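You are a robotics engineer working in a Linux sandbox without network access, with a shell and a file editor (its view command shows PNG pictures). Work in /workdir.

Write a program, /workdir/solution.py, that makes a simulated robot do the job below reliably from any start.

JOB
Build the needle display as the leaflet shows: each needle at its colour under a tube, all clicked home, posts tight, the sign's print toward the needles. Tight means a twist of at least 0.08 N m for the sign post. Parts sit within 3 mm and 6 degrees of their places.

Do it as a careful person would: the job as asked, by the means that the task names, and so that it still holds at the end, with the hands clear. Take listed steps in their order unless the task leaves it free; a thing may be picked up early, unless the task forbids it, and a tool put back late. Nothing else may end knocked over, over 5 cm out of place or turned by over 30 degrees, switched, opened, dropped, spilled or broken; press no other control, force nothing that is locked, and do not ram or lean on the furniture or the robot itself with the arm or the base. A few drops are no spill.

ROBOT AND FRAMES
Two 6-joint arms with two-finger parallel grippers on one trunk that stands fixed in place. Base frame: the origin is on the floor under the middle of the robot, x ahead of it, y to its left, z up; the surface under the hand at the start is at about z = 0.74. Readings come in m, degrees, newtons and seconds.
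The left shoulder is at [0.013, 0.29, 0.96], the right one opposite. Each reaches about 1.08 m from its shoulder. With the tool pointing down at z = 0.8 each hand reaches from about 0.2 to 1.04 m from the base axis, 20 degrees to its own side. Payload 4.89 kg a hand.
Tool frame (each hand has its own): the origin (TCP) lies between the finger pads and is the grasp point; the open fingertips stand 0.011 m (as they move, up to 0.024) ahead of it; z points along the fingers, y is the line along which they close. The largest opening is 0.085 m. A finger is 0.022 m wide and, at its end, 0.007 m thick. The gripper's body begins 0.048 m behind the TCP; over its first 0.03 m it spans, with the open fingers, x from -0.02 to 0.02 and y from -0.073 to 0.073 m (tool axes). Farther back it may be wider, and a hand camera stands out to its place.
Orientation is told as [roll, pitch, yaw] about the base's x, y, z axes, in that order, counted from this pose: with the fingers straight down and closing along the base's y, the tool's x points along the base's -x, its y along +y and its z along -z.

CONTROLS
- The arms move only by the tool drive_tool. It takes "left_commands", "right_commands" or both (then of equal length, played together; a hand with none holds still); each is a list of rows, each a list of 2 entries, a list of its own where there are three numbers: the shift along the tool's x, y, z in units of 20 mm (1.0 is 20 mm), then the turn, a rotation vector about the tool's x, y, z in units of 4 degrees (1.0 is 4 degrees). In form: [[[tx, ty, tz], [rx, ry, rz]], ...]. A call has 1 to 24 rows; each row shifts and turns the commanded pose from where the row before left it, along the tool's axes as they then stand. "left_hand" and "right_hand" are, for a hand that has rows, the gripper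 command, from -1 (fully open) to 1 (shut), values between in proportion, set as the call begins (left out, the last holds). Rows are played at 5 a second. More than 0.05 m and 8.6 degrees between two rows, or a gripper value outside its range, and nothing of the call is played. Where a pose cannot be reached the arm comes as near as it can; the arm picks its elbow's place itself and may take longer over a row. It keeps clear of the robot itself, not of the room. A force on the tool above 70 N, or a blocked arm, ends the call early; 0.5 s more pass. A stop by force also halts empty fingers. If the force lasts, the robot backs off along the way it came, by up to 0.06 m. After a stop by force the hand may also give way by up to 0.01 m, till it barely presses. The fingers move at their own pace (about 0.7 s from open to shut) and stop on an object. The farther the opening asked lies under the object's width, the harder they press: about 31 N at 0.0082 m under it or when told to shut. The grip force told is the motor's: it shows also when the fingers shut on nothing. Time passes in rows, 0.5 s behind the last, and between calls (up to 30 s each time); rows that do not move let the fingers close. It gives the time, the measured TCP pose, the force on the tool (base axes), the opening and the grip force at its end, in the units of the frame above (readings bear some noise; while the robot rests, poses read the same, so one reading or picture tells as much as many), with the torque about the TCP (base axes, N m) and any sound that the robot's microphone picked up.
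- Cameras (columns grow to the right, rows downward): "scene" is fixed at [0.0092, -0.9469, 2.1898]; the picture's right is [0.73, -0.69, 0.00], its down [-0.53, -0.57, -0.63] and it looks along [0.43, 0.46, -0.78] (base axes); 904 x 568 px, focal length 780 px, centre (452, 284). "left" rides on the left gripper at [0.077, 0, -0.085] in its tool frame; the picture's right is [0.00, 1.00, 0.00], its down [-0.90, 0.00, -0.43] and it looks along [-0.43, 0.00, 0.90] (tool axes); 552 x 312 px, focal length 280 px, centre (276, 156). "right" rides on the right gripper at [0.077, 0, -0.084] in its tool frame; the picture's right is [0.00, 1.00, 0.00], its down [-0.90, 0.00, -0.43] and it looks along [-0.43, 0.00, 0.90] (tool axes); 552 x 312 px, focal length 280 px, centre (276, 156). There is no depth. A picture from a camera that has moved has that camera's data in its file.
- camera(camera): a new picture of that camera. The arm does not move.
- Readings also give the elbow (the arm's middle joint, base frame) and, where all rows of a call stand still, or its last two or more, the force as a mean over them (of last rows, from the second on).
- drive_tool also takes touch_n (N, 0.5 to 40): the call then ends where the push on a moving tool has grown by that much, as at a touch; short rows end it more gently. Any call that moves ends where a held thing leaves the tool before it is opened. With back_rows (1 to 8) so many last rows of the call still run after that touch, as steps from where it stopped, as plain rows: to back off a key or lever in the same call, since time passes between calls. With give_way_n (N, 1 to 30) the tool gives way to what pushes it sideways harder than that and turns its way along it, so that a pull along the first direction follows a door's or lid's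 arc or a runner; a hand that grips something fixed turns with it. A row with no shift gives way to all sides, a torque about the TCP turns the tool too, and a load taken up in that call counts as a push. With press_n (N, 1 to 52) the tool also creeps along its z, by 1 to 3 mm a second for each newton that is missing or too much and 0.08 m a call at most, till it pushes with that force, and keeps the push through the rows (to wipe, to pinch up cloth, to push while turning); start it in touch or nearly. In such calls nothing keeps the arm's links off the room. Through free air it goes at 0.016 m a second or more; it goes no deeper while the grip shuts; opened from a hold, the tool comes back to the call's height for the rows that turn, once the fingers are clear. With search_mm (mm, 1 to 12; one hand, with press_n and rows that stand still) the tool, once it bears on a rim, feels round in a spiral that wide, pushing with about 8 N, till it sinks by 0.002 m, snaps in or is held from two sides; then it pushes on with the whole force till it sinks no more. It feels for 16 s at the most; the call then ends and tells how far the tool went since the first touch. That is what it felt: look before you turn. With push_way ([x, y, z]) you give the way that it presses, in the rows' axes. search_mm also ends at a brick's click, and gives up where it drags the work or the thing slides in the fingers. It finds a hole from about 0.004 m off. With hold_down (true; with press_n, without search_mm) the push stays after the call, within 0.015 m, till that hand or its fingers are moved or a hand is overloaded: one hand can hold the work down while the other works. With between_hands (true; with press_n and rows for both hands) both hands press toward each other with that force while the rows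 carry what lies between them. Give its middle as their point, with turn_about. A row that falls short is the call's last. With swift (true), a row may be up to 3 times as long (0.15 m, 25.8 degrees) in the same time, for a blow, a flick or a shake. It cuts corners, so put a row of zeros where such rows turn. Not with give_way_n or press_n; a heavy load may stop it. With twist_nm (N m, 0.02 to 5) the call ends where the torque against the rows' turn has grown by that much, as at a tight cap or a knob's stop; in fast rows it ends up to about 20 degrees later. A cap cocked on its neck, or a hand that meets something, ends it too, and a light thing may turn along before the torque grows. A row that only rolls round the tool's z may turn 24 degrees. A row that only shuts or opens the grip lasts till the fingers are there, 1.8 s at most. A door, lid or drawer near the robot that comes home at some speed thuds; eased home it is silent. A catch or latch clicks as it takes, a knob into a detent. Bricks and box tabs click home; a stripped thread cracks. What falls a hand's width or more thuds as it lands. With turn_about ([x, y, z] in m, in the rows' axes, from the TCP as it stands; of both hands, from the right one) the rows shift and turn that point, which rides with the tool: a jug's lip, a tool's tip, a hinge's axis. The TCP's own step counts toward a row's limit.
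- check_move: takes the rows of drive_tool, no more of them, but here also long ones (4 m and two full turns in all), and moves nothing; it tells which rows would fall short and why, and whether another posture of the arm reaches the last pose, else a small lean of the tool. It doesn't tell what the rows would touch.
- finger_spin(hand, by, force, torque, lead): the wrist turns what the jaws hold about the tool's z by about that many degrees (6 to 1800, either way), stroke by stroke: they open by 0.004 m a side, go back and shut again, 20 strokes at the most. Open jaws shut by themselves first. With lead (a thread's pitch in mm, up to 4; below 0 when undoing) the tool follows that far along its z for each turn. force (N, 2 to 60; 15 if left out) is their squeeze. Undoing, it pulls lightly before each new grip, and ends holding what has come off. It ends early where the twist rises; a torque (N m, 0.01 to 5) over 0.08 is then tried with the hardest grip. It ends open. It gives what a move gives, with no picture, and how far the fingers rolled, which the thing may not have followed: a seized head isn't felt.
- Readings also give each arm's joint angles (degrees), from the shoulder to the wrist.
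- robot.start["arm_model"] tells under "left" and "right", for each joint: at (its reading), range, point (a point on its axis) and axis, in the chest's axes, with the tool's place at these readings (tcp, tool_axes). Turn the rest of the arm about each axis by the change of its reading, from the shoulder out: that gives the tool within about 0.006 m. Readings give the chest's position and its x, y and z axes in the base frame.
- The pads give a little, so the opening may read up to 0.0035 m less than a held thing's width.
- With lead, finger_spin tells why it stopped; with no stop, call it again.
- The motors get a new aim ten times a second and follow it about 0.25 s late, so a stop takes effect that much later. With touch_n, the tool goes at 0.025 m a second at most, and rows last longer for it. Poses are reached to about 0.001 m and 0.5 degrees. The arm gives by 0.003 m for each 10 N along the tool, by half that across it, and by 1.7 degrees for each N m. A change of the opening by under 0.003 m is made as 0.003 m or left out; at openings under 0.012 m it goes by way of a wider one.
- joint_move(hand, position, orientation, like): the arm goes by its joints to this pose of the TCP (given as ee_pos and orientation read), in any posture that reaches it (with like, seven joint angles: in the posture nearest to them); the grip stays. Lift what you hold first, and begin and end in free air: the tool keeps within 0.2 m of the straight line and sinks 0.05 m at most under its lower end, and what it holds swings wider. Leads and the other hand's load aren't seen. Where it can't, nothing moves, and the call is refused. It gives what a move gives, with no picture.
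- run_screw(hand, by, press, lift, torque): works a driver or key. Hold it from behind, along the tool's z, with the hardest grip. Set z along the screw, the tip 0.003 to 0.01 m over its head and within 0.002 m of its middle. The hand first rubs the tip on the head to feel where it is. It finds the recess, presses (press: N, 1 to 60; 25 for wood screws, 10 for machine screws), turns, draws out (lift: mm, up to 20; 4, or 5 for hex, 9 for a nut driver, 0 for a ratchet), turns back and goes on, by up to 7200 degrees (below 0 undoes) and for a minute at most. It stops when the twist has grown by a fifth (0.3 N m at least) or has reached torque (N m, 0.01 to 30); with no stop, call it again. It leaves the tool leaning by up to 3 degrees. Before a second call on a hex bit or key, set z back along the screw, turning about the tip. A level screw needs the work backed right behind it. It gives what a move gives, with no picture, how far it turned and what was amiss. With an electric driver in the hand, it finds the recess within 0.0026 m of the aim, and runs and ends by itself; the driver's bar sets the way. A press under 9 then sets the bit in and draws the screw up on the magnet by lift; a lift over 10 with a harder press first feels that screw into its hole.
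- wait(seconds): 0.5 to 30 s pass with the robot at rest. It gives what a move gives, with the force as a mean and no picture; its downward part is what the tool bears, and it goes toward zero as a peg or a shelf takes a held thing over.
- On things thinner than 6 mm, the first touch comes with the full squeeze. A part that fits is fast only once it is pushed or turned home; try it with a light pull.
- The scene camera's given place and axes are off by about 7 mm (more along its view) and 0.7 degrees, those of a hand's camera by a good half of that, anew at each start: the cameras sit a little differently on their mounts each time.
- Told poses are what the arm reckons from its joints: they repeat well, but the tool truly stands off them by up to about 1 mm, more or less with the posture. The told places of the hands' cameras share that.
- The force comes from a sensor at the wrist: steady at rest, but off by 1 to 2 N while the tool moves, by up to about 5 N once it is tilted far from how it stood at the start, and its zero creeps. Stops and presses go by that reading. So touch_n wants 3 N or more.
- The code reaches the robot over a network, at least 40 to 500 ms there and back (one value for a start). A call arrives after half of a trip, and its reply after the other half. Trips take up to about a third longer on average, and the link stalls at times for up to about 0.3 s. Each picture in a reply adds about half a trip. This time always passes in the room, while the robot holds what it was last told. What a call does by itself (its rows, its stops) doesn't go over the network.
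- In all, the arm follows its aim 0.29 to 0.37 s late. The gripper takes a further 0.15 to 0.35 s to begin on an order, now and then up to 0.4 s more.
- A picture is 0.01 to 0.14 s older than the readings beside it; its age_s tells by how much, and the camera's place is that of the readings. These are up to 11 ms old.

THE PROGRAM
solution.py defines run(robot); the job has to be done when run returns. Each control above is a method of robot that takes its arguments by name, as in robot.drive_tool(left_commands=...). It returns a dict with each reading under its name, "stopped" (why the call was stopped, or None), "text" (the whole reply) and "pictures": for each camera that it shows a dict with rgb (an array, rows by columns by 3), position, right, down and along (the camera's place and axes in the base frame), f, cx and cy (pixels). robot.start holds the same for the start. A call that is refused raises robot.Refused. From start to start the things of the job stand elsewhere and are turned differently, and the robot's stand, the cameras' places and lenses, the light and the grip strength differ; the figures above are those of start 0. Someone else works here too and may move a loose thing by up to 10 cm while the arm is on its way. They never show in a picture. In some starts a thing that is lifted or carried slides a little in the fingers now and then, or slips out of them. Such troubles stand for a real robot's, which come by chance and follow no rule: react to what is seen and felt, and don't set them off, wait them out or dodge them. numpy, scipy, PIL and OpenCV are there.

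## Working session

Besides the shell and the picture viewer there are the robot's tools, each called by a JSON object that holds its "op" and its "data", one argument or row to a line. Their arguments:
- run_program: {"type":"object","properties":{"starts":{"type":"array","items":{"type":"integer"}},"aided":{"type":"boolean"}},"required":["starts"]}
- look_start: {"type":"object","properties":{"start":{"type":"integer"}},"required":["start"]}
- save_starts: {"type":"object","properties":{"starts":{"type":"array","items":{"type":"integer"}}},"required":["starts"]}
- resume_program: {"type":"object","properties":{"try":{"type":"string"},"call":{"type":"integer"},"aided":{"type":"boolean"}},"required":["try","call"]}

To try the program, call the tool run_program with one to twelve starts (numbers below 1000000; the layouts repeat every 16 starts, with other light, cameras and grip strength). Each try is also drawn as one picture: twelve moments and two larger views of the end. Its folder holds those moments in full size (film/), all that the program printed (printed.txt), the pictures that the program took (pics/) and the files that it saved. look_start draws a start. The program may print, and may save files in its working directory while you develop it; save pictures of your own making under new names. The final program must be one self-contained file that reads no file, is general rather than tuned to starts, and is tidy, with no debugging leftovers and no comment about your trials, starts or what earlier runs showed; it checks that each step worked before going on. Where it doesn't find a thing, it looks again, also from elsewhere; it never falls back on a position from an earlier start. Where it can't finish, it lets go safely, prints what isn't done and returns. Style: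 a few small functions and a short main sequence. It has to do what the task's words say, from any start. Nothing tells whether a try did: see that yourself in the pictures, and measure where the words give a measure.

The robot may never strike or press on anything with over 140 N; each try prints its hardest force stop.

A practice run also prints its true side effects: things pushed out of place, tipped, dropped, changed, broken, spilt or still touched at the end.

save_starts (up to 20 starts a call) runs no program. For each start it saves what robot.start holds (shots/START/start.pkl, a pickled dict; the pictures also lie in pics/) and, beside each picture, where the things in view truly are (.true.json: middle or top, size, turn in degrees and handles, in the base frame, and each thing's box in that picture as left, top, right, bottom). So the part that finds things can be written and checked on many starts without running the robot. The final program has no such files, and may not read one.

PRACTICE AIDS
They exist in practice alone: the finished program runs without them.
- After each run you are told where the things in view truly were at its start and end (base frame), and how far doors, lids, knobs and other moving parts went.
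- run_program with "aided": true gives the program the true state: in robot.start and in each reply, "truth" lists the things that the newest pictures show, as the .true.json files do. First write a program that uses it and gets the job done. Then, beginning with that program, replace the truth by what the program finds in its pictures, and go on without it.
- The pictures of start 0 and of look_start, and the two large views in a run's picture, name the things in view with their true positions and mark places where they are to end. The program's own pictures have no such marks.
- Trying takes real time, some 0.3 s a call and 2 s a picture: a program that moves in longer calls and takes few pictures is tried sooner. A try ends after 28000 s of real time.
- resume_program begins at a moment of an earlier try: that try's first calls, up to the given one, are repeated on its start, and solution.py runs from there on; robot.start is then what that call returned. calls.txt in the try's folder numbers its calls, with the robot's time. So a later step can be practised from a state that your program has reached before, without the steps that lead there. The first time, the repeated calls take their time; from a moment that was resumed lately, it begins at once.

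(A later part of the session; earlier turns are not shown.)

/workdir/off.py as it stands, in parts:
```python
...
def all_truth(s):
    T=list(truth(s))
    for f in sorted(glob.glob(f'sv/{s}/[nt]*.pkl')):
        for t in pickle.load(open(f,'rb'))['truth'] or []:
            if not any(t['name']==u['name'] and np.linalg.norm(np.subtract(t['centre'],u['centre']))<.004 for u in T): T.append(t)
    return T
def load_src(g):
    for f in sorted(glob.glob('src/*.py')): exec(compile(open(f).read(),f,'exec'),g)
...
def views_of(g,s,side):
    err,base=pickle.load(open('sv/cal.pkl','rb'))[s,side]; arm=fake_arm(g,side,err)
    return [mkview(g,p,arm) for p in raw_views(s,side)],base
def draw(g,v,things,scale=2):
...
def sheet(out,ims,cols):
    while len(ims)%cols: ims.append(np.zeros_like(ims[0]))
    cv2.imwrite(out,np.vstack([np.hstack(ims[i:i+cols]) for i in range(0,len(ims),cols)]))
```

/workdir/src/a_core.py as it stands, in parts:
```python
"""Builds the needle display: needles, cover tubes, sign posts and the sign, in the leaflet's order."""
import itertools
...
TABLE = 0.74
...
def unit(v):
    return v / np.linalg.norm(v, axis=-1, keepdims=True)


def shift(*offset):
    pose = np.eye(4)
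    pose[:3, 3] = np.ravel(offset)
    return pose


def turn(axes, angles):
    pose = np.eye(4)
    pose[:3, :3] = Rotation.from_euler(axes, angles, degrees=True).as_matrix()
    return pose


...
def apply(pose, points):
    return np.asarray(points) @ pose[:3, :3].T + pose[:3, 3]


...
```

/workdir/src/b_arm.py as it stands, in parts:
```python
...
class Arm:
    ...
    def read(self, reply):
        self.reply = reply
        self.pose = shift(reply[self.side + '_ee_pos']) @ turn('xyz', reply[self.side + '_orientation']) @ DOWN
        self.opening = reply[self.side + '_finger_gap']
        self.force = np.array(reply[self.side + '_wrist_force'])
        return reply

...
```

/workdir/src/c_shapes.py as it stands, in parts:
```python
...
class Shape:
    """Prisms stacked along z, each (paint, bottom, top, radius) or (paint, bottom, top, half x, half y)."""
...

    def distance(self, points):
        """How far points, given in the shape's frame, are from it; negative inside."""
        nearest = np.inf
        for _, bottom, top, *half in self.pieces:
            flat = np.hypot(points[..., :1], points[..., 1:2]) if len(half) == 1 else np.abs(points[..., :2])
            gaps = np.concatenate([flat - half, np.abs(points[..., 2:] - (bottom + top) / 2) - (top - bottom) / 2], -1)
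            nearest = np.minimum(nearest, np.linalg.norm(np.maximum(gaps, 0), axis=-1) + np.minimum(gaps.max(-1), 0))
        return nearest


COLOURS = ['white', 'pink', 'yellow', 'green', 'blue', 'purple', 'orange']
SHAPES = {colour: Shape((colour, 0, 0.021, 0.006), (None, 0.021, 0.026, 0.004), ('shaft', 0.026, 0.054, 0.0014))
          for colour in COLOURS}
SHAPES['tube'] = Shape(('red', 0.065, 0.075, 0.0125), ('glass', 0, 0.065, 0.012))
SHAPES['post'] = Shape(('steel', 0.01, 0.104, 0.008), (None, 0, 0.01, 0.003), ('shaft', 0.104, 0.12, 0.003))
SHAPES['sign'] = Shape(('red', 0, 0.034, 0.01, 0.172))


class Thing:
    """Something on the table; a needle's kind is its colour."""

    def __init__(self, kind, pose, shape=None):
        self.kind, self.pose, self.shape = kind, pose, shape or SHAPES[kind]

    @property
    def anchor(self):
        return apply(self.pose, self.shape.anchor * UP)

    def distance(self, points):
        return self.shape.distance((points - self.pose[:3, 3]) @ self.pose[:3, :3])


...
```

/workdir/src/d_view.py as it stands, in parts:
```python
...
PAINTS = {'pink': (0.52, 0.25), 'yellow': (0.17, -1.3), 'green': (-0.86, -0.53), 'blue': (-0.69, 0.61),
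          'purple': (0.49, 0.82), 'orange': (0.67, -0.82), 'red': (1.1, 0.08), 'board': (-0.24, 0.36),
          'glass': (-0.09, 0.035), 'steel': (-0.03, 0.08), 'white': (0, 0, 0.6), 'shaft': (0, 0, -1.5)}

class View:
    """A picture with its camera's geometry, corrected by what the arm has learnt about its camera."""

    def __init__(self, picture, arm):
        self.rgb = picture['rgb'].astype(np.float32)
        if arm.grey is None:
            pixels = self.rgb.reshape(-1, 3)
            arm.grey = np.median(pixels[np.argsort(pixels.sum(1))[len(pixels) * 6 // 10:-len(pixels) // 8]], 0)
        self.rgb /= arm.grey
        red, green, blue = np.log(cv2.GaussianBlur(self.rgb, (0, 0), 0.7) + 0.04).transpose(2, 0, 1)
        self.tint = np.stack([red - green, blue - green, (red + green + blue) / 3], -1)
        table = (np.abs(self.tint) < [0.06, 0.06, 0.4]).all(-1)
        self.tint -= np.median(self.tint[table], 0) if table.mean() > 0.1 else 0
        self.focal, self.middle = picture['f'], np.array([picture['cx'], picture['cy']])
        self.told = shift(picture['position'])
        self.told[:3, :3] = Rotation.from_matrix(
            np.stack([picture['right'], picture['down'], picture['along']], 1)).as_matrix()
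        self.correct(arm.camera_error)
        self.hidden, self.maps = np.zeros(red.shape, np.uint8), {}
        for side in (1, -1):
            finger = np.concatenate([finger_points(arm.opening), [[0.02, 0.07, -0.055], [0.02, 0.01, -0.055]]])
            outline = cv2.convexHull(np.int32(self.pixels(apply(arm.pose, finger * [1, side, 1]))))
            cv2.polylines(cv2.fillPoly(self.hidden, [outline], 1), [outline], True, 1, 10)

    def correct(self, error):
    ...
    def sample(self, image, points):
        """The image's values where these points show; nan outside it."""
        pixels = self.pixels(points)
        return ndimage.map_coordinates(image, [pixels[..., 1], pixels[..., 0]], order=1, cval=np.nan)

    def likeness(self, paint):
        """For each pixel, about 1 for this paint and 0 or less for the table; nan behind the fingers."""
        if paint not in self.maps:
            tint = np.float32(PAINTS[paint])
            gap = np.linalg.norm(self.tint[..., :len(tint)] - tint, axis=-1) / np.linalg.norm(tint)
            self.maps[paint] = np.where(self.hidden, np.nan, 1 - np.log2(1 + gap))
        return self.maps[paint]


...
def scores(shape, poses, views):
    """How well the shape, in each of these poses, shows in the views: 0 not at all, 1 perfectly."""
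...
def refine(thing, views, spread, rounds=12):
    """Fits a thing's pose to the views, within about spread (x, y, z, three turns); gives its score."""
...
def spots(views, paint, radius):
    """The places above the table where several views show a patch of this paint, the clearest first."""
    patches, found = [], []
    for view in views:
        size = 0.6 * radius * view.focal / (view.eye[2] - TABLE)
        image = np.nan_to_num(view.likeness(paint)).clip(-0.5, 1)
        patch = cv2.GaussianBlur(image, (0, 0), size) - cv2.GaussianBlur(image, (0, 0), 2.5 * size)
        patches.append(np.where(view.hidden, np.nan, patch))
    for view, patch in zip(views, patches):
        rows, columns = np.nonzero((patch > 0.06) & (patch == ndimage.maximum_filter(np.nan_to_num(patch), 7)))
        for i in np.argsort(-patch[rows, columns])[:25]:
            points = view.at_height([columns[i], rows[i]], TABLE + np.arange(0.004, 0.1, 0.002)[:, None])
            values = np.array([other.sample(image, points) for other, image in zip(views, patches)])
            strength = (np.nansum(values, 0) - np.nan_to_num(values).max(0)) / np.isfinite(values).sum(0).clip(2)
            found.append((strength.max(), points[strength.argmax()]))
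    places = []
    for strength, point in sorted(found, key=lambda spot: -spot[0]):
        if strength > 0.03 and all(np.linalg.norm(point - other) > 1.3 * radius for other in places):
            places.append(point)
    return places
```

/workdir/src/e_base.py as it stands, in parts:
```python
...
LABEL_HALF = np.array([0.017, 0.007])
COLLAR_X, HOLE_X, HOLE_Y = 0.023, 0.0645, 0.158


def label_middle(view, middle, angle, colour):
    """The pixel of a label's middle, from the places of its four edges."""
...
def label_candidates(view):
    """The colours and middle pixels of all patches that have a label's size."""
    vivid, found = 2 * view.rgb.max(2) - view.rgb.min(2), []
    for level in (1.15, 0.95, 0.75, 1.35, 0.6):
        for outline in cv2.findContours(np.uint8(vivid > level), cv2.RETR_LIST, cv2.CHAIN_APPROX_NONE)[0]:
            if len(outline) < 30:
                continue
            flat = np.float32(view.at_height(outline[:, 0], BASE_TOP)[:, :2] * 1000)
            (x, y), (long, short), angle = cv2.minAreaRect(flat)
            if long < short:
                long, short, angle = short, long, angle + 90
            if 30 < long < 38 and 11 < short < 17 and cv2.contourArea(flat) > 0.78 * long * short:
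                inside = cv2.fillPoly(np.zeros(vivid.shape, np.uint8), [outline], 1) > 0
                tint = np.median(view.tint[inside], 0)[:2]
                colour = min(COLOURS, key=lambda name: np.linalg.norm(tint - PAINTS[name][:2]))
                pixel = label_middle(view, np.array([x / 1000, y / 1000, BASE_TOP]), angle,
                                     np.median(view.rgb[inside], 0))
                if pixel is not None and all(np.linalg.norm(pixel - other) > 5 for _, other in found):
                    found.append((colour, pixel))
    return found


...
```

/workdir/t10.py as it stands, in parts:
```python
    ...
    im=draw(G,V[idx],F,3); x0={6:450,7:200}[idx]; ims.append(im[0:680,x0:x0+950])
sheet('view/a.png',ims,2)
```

```bash
cd /workdir && cat > t12.py <<'E'
from off import *
G=globals(); load_src(G)
X,Y=np.meshgrid(np.arange(1.25,.5,-.002),np.arange(.75,-.75,-.002),indexing='ij')
P=np.stack([X,Y,0*X+.74],-1); ims=[]
for s in (0,1,2,6,9,13):
    V=views_of(G,s,'right')[0]+views_of(G,s,'left')[0]
    S=np.array([[v.sample(np.where(v.hidden,np.nan,v.rgb[...,c]),P) for c in (2,1,0)] for v in V])
    im=np.clip(np.nan_to_num(np.nanmedian(S,0)).transpose(1,2,0)*150,0,255).astype(np.uint8).copy()
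    for x in np.arange(.6,1.25,.1): cv2.putText(im,'-%.1f'%x,(0,int((1.25-x)/.002)+4),0,.4,(0,255,255))
    for y in np.arange(-.6,.7,.2): cv2.putText(im,'|%.1f'%y,(int((.75-y)/.002),370),0,.4,(0,255,255))
    ims.append(im)
sheet('view/a.png',ims,2)
ims=[cv2.resize(cv2.imread(f'sv/{s}/pics/000_scene.png')[40:340,300:700],None,fx=1.5,fy=1.5) for s in (0,1,2,6,9,13)]
sheet('view/b.png',ims,3)
E
python3 t12.py 2>/dev/null
```

```text
(no output)
```

View /workdir/view/a.png

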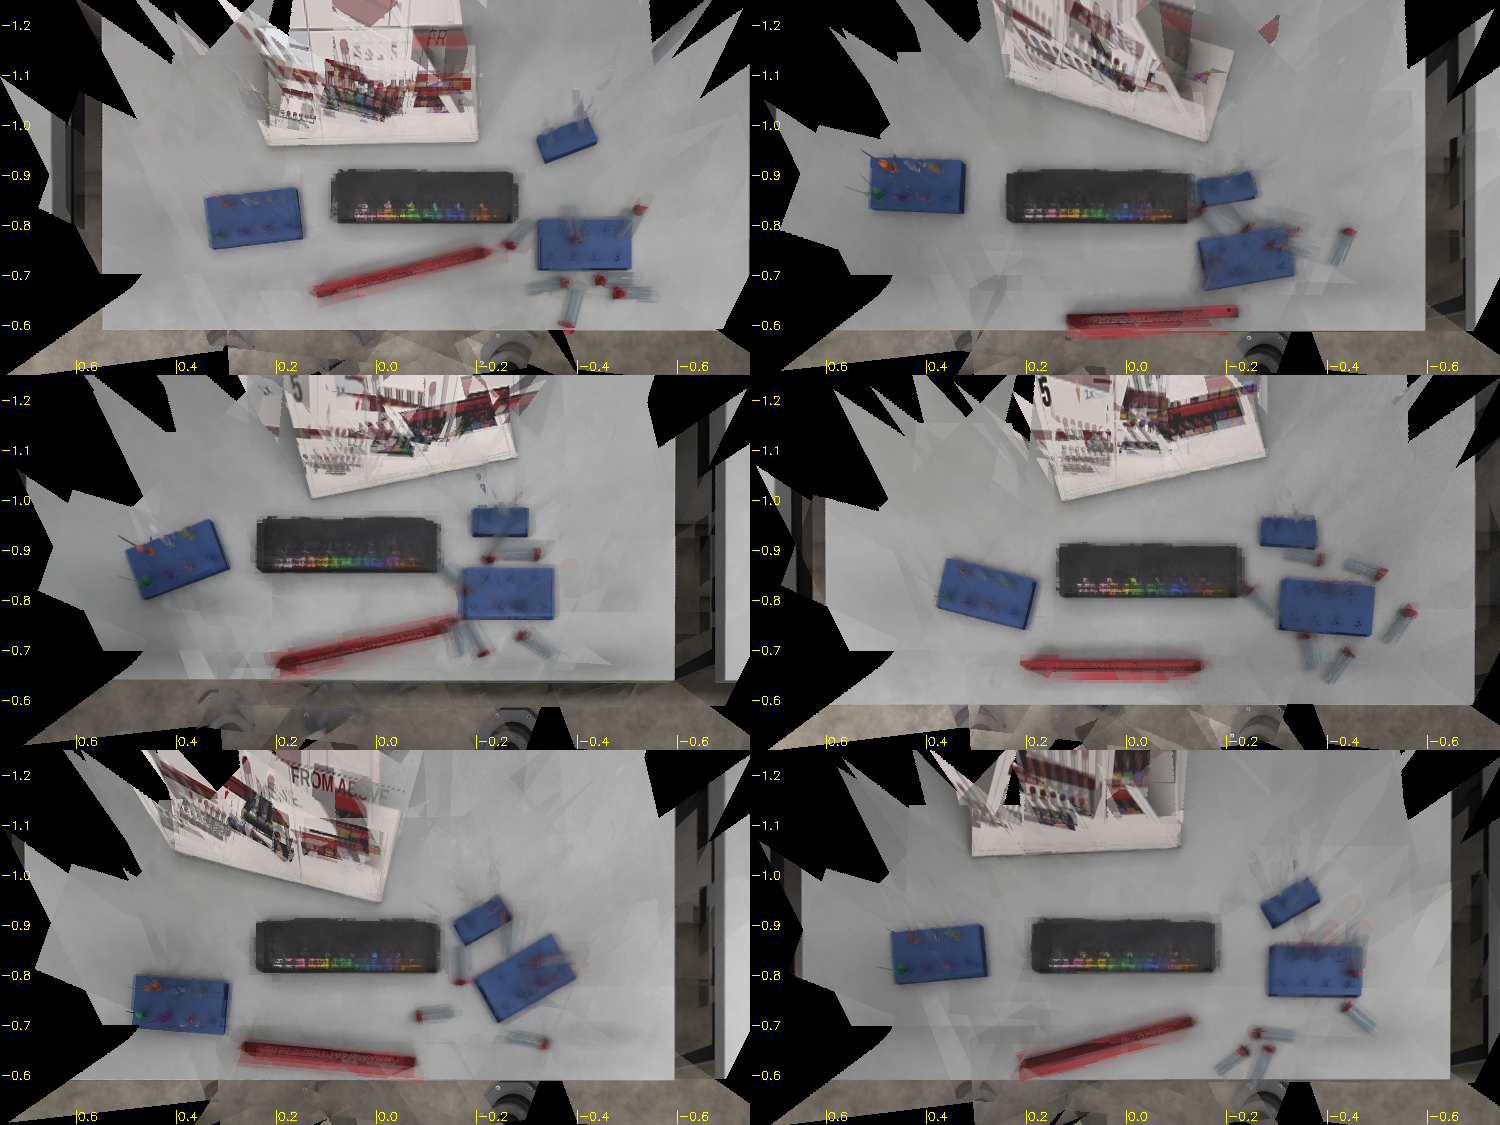

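View /workdir/view/b.png

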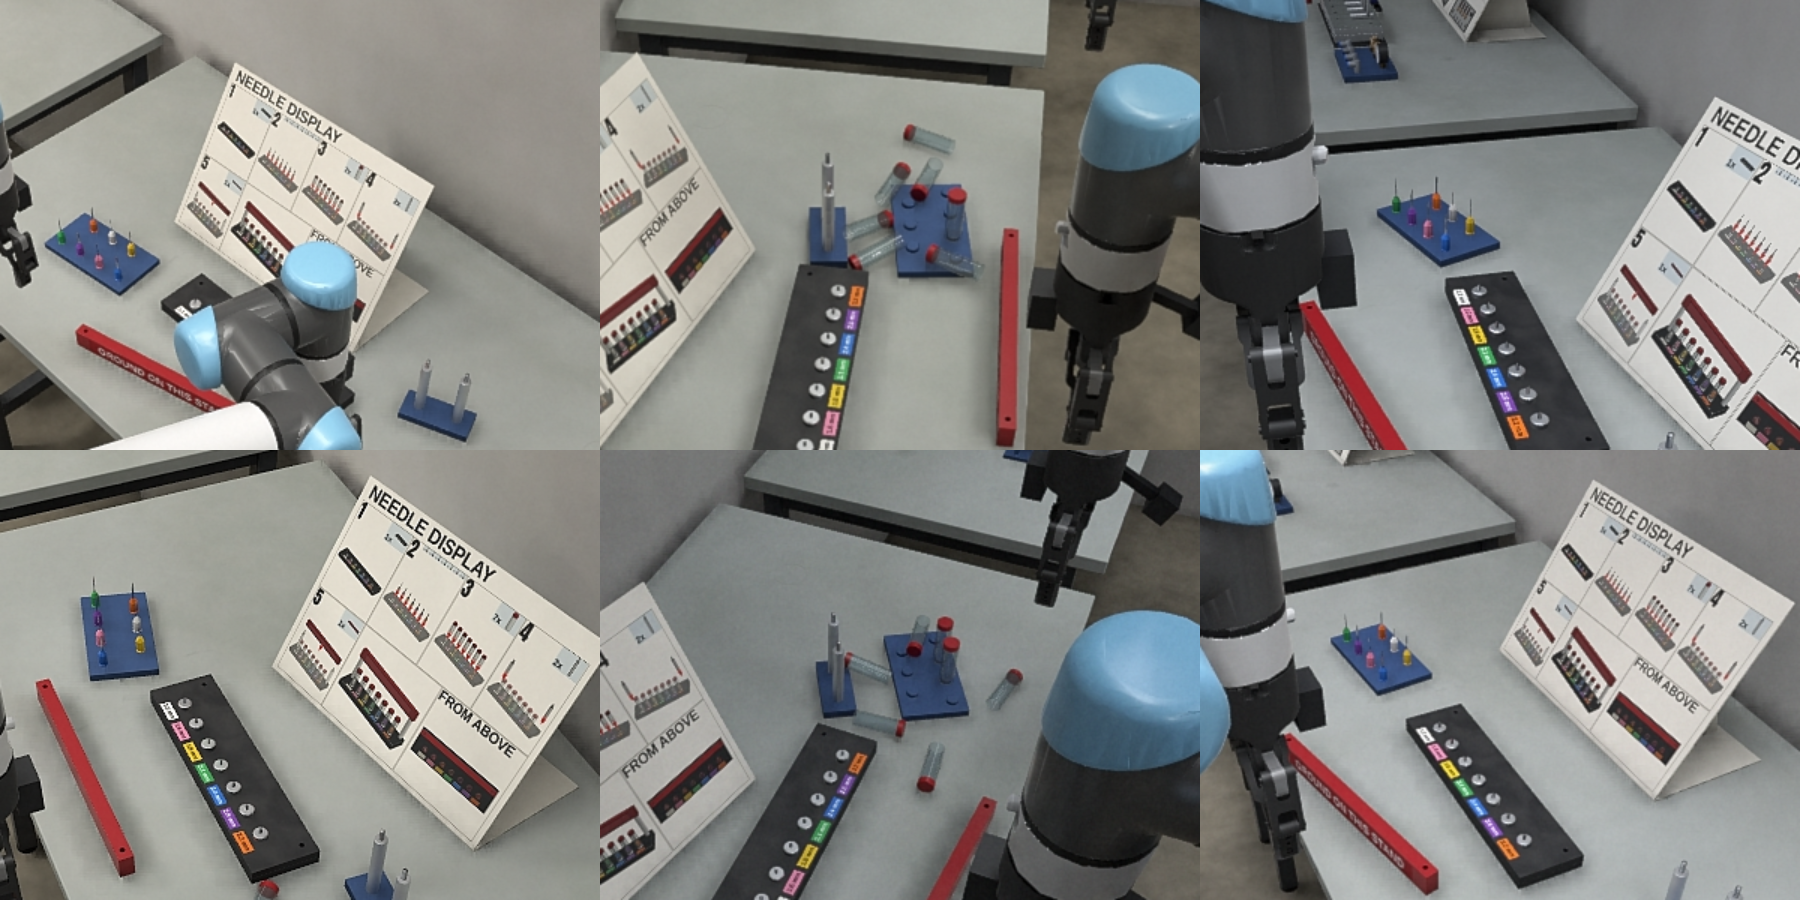

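```bash
cd /workdir && python3 - <<'E'
import re
s=open('src/c_shapes.py').read()
s=s.replace("Shape(('red', 0.065, 0.075, 0.0125), ('glass', 0, 0.065, 0.012))","Shape(('red', 0.0655, 0.075, 0.0122), ('glass', 0, 0.0655, 0.011))")
s=s.replace("SHAPES['sign'] = Shape(('red', 0, 0.034, 0.01, 0.172))\n","SHAPES['sign'] = Shape(('red', 0, 0.034, 0.01, 0.172))\nSHAPES['leaflet'] = Shape((None, 0, 0.3, 0.02, 0.215))\n")
open('src/c_shapes.py','w').write(s)
s=open('src/d_view.py').read()
s=s.replace('''    def likeness(self, paint):
        """For each pixel, about 1 for this paint and 0 or less for the table; nan behind the fingers."""
        if paint not in self.maps:
            tint = np.float32(PAINTS[paint])
            gap = np.linalg.norm(self.tint[..., :len(tint)] - tint, axis=-1) / np.linalg.norm(tint)
            self.maps[paint] = np.where(self.hidden, np.nan, 1 - np.log2(1 + gap))
        return self.maps[paint]
''','''    def shows(self, points):
        return np.isfinite(self.sample(self.tint[..., 0], np.atleast_2d(points)))

    def likeness(self, paint):
        if paint not in self.maps:
            self.maps[paint] = likeness(self.tint, paint)
        return self.maps[paint]
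''')
s=s.replace('''class View:''','''def likeness(tints, paint):
    """About 1 for this paint, 0 for the table, and less for what differs even more."""
    tint = np.float32(PAINTS[paint])
    return 1 - np.log2(1 + np.linalg.norm(tints[..., :len(tint)] - tint, axis=-1) / np.linalg.norm(tint))


class View:''')
s=s.replace("        self.hidden, self.maps = np.zeros(red.shape, np.uint8), {}\n","        self.maps, hidden = {}, np.zeros(red.shape, np.uint8)\n")
s=s.replace("cv2.polylines(cv2.fillPoly(self.hidden, [outline], 1), [outline], True, 1, 10)\n","cv2.polylines(cv2.fillPoly(hidden, [outline], 1), [outline], True, 1, 10)\n        self.tint[hidden > 0] = np.nan\n")
s=s.replace("patches.append(np.where(view.hidden, np.nan, patch))","patches.append(patch + 0 * view.tint[..., 0])")
open('src/d_view.py','w').write(s)
s=open('src/e_base.py').read()
s=s.replace("tint = np.median(view.tint[inside], 0)[:2]\n","tint = np.median(view.tint[inside], 0)[:2]\n                if np.isnan(tint).any():\n                    continue\n")
s=s.replace("COLLAR_X, HOLE_X, HOLE_Y = 0.023, 0.0645, 0.158\n","COLLAR_X, HOLE_X, HOLE_Y = 0.023, 0.0645, 0.158\nSHAPES['base'] = Shape((None, -0.025, 0, 0.046, 0.175))\nBASE_MIDDLE = shift(0.036, 0, 0)\n")
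open('src/e_base.py','w').write(s)
E
cat > src/f_find.py <<'E'


# ---------------------------------------------------------------- finding the things

CELL = 0.0025
GRID = np.stack([*np.mgrid[0.45:1.2:CELL, -0.8:0.8:CELL], np.full((300, 640), TABLE + 0.012)], -1)
AIMS = np.array([np.eye(4)] + [turn('yz', [90, yaw]) for yaw in range(0, 360, 10)])
LEAST_SCORE = 0.3


def best_views(views, point, count=4):
    near = sorted((view for view in views if view.shows(point)), key=lambda view: np.linalg.norm(view.eye - point))
    return near[:count]


def fit_rod(kind, spot, views):
    """The needle, tube or post that best fits the views with its anchor near this spot."""
    shape, views = SHAPES[kind], best_views(views, spot)
    slides = np.arange(-0.04, 0.041, 0.01) if kind == 'post' else [0]
    poses = np.concatenate([shift(spot) @ AIMS @ shift(0, 0, slide - shape.anchor) for slide in slides])
    poses = poses[poses[:, 2, 3] > TABLE - 0.004]
    rough = scores(shape, poses, views[:3])
    rod = Thing(kind, poses[rough.argmax()])
    rod.score = rough.max()
    if rod.score > LEAST_SCORE / 3:
        refine(rod, views, [0.002] * 3 + [0 if rod.standing else 5] * 3, 14)
    return rod


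def find_rods(views, kind, others):
    """All things of a kind that the views show, and that don't run into the others."""
    shape, found = SHAPES[kind], []

    def free(point, room):
        return all(other.distance(point) > room for other in others + found)

    places = [spot for spot in spots(views, shape.paint, shape.radius) if free(spot, 0.003)]
    rods = [fit_rod(kind, spot, views) for spot in places[:4 if kind in COLOURS else 14]]
    for rod in sorted(rods, key=lambda rod: -rod.score):
        if rod.score > LEAST_SCORE and free(rod.anchor, 0.5 * shape.radius):
            found.append(rod)
    return found


def from_above(views):
    """The mean tint that the views show at each place of the table; nan where fewer than two show it."""
    total, count = np.zeros(GRID.shape), np.zeros(GRID.shape)
    for view in views:
        near = np.linalg.norm(GRID - view.eye, axis=-1) < 0.55
        tint = np.stack([view.sample(view.tint[..., k], GRID[near]) for k in range(3)], -1)
        total[near] += np.nan_to_num(tint)
        count[near] += np.isfinite(tint)
    return total / np.where(count < 2, np.nan, count)


def patches(plan, paint, least_area):
    """The places that make up each large patch of a paint in the view from above."""
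    labels, count = ndimage.label(ndimage.binary_opening(likeness(plan, paint) > 0.4))
    found = [GRID[labels == k + 1] for k in range(count)]
    return [np.float32(places[:, :2]) for places in found if len(places) * CELL ** 2 > least_area]


def find_boards(plan):
    boards = []
    for places in patches(plan, 'board', 0.0015):
        middle, size, angle = cv2.minAreaRect(places)
        shape = Shape((None, 0, 0.013, *(np.array(size) + CELL) / 2))
        boards.append(Thing('board', shift(*middle, TABLE) @ turn('z', angle), shape))
    return boards


def find_sign(plan, views):
    """The sign, upright or on its side, with its print toward its -x; None if it is not in view."""
    found = []
    for places in patches(plan, 'red', 0.003):
        dx, dy, x, y = cv2.fitLine(places, cv2.DIST_L1, 0, 1e-5, 1e-4)[:, 0]
        middle = shift(x, y, TABLE) @ turn('z', np.degrees(np.arctan2(-dx, dy)))
        poses = [middle @ shift(across, lengthwise, 0) @ stance
                 for across in np.arange(-0.009, 0.0091, 0.003) for lengthwise in np.arange(-0.04, 0.041, 0.004)
                 for stance in (np.eye(4), shift(-0.017, 0, 0.01) @ turn('y', 90))]
        near = best_views(views, middle[:3, 3], 5)
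        if near:
            found.append(Thing('sign', poses[scores(SHAPES['sign'], poses, near).argmax()]))
            refine(found[-1], views, [0.002, 0.002, 0.001, 0, 0, 0.6], 16)
    sign = max(found, key=lambda sign: sign.score, default=None)
    return sign if sign and sign.score > LEAST_SCORE else None


def print_share(sign, side, views):
    """The share of a face of the sign that is not red; nan if no view faces it."""
    points = apply(sign.pose, [[0.01 * side, y, z] for y in np.arange(-0.12, 0.12, 0.002) for z in (0.014, 0.017, 0.02)])
    facing = [view for view in views if side * unit(view.eye - sign.anchor) @ sign.pose[:3, 0] > 0.25]
    values = np.concatenate([[np.nan]] + [view.sample(view.likeness('red'), points) for view in facing])
    return np.mean(values[np.isfinite(values)] < 0.35) if np.isfinite(values).sum() > 150 else np.nan


def find_leaflet(plan):
    """The leaflet, from its lower edge: the longest straight step from grey to white."""
    light, best = np.float32(np.where(plan[..., 2] > -0.3, plan[..., 2] + 3 * plan[..., 0], np.nan)), (0,)
    for yaw in range(-40, 41):
        matrix = cv2.getRotationMatrix2D((320, 220), -yaw, 1)
        turned = cv2.warpAffine(light, matrix, light.shape[::-1], borderValue=np.nan)
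        step = np.nan_to_num(np.roll(turned, -3, 0) - np.roll(turned, 3, 0)).clip(-0.2, 0.2)
        edge = cv2.blur(step, (int(0.42 / CELL), 1), borderType=cv2.BORDER_CONSTANT)
        row, column = np.unravel_index(edge.argmax(), edge.shape)
        best = max(best, (edge.max(), yaw, *cv2.invertAffineTransform(matrix) @ [column, row, 1]))
    _, yaw, column, row = best
    foot = shift(*GRID[0, 0, :2] + CELL * np.array([row, column]), TABLE) @ turn('z', yaw)
    return Thing('leaflet', foot @ turn('y', 18) @ shift(0.02, 0, 0))
E
python3 - <<'E'
s=open('/workdir/src/c_shapes.py').read()
s=s.replace('''    def distance(self, points):
        return self.shape''','''    @property
    def standing(self):
        return self.pose[2, 2] > 0.95

    def distance(self, points):
        return self.shape''')
open('/workdir/src/c_shapes.py','w').write(s)
E
cat > t9.py <<'E'
from off import *
G=globals(); load_src(G)
import time,sys
LEAST_SCORE=0.2
fmt=lambda d:str(np.round(d,1).tolist()).replace(' ','') if np.linalg.norm(d)<8 else '(-)'
ims=[]; out={}
for s in map(int,sys.argv[1:]):
    VR,base=views_of(G,s,'right'); VL,_=views_of(G,s,'left'); T=all_truth(s); t0=time.time()
    plan=from_above(VR+VL); t1=time.time()
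    B=find_boards(plan); Lf=find_leaflet(plan); sign=find_sign(plan,VL); t2=time.time()
    others=[Thing('base',base@BASE_MIDDLE),Lf,sign]+B
    ts=[t for t in T if 'sign' in t['name']][0]
    sh=[print_share(sign,k,VL+VR) for k in (-1,1)]
    print(s,'sign %.2f'%sign.score,fmt(1000*(sign.anchor-ts['centre'])),round(np.degrees(np.arctan2(sign.pose[1,0],sign.pose[0,0]))-90-ts['yaw'],1),np.round(sh,2),'boards',[np.round(np.array(b.shape.pieces[0][3:])*2000).astype(int).tolist() for b in B],'t',round(t1-t0,1),round(t2-t1,1))
    ALL=[]
    for kinds,V,word,hc in ((['tube'],VR,'tube',.0375),(['post'],VR,'sign post',.06),(COLOURS,VL,'needle',.027)):
        t0=time.time(); o=[]
        for k in kinds:
            F=find_rods(V,k,others); ALL+=F
            for r in F:
                c=apply(r.pose,[0,0,hc]); d=min((c-t['centre'] for t in T if word in t['name'] and (k not in COLOURS or k in t['name'])),key=np.linalg.norm)*1000
                o.append((k[:2] if k in COLOURS else '')+'%.2f'%r.score+fmt(d))
        print('  ',word,round(time.time()-t0,1),' '.join(o))
    out[s]=[(t.kind,t.pose,t.shape.pieces) for t in others+ALL]
    ims.append(draw(G,VR[-1],others+ALL,1.5))
sheet('view/a.png',ims,2)
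E
python3 t9.py 0 1 2 3 6 9
```

```text
0 sign 0.75 [0.4,-1.5,-0.1] -180.3 [0.   0.78] boards [[185, 103], [104, 186], [58, 116]] t 1.9 1.2
   tube 1.7 0.67[-0.8,1.8,2.1] 0.60[-0.7,1.6,1.8] 0.54[-1.1,1.4,2.1] 0.54[-0.3,1.2,1.9] 0.54[-0.2,0.6,1.3] 0.52[-1.0,2.0,1.0] 0.50[-1.6,1.6,1.3]
   sign post 4.9 0.40(-) 0.38[0.2,1.0,-0.5] 0.27(-) 0.22(-) 0.21(-)
   needle 7.4 wh0.46[-0.4,-0.7,-1.2] wh0.27(-) wh0.23(-) pi0.46[-0.2,-0.3,-2.0] pi0.28(-) pi0.24(-) ye0.56[-0.3,-0.1,-0.2] ye0.44(-) ye0.21(-) gr0.45[0.4,-1.4,-2.5] bl0.36[0.1,-0.9,-2.8] pu0.41[0.7,-0.9,-2.7] pu0.26(-) or0.57[-0.7,-1.2,-2.5] or0.54(-) or0.29(-)
1 sign 0.60 (-) -359.8 [0.75  nan] boards [[104, 184], [190, 105], [56, 118]] t 1.7 1.3
   tube 2.2 0.65[-1.0,-0.7,1.0] 0.64[-1.0,-0.1,1.3] 0.62[-1.1,0.1,2.0] 0.61[-0.9,-0.6,0.9] 0.58[-0.5,-1.1,-0.4] 0.57[-1.1,-0.5,1.1] 0.44[-1.3,-0.3,1.0] 0.21(-)
   sign post 4.0 0.41(-) 0.40[-1.5,-0.2,0.8] 0.24(-)
   needle 5.7 wh0.26(-) wh0.25(-) wh0.25(-) pi0.40[1.0,-1.1,-1.4] pi0.21(-) ye0.50[-0.4,-0.9,0.2] ye0.41(-) gr0.47[0.5,-1.0,-1.1] bl0.25[0.2,-0.9,-2.2] pu0.38[1.0,-0.8,-2.4] or0.53[0.3,-1.0,-0.7] or0.48(-)
2 sign 0.69 [1.5,-1.2,-0.6] -179.6 [0.05 0.74] boards [[103, 182], [107, 186], [115, 58]] t 1.6 1.1
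   tube 2.3 0.68[-0.0,0.8,2.1] 0.65[-1.3,1.4,3.8] 0.62[-0.1,1.5,1.7] 0.59[-0.0,1.0,1.8] 0.58[-0.3,0.8,1.7] 0.55[0.0,1.2,1.5] 0.39[-1.2,1.4,1.5]
   sign post 4.9 0.46(-) 0.45[-0.7,0.9,1.2] 0.27(-) 0.25(-)
   needle 7.2 wh0.30(-) wh0.27(-) wh0.24(-) pi0.44[0.9,0.1,-2.3] pi0.27(-) ye0.49[1.2,0.4,-2.1] ye0.41(-) gr0.44[1.7,-0.1,-2.8] bl0.31[1.7,-0.0,-2.9] pu0.40[1.5,0.6,-3.2] or0.54[1.2,0.2,-2.8] or0.48(-)
3 sign 0.58 [1.4,-0.4,0.2] -0.4 [0.72 0.16] boards [[188, 105], [104, 188], [117, 64]] t 1.9 1.4
   tube 2.0 0.71[0.0,0.6,2.1] 0.69[0.4,1.3,-0.7] 0.69[-0.1,1.0,1.0] 0.69[-0.1,0.3,0.9] 0.67[0.5,1.0,-0.4] 0.62[-0.2,1.2,1.0] 0.54[0.5,-0.3,1.0]
   sign post 5.1 0.44(-) 0.41[-1.2,0.5,2.2] 0.29(-)
   needle 6.5 wh0.33(-) wh0.31(-) wh0.29(-) wh0.25(-) pi0.43[0.5,0.6,0.7] ye0.47[1.3,1.5,-0.8] ye0.35(-) gr0.40[0.7,0.4,-2.0] bl0.34[1.2,0.6,-2.1] pu0.38[0.9,0.2,-2.2] or0.48[1.1,1.3,-1.6] or0.47(-)
6 sign 0.76 [1.0,-1.0,1.3] -180.0 [0.   0.66] boards [[185, 106], [189, 104], [115, 59]] t 1.3 1.1
   tube 1.7 0.68[-0.2,0.7,4.6] 0.62[1.1,0.8,0.7] 0.58[0.4,-0.1,0.6] 0.56[-0.2,0.3,3.1] 0.51[-0.5,0.3,1.7] 0.28(-)
   sign post 4.4 0.41[-0.1,0.8,-0.1] 0.41(-) 0.30(-)
   needle 6.4 wh0.44[0.7,1.2,0.3] wh0.23(-) wh0.23(-) wh0.21(-) pi0.45[1.4,1.0,0.4] pi0.26(-) pi0.23(-) ye0.49[1.0,0.7,0.3] ye0.41(-) ye0.23(-) ye0.22(-) gr0.45[1.1,-0.1,-1.4] bl0.38[1.7,-0.1,-1.2] pu0.42[1.5,0.5,-2.1] pu0.25(-) or0.54[0.8,0.7,-0.7] or0.48(-)
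9 sign 0.80 [1.2,0.6,1.2] -180.2 [ nan 0.58] boards [[190, 104], [104, 186], [56, 116]] t 1.4 1.0
   tube 1.7 0.69[-0.6,0.9,2.2] 0.67[0.1,1.3,-0.0] 0.62[-0.4,1.1,1.8] 0.56[-0.5,1.6,1.6] 0.52[-0.7,1.1,1.8] 0.49[-0.9,1.4,1.5] 0.22(-)
   sign post 4.4 0.40[-0.1,0.5,0.1] 0.38(-) 0.27(-) 0.25(-) 0.23(-) 0.23(-)
   needle 5.3 wh0.27(-) wh0.27(-) wh0.24(-) wh0.22(-) pi0.47[1.4,0.1,-0.4] pi0.26(-) pi0.21(-) ye0.45[1.1,0.0,0.3] ye0.34(-) bl0.44[0.9,0.4,-1.8] bl0.24(-) pu0.42[1.3,-0.8,0.0] or0.45[0.5,-0.3,0.6] or0.43(-) or0.30(-)
```

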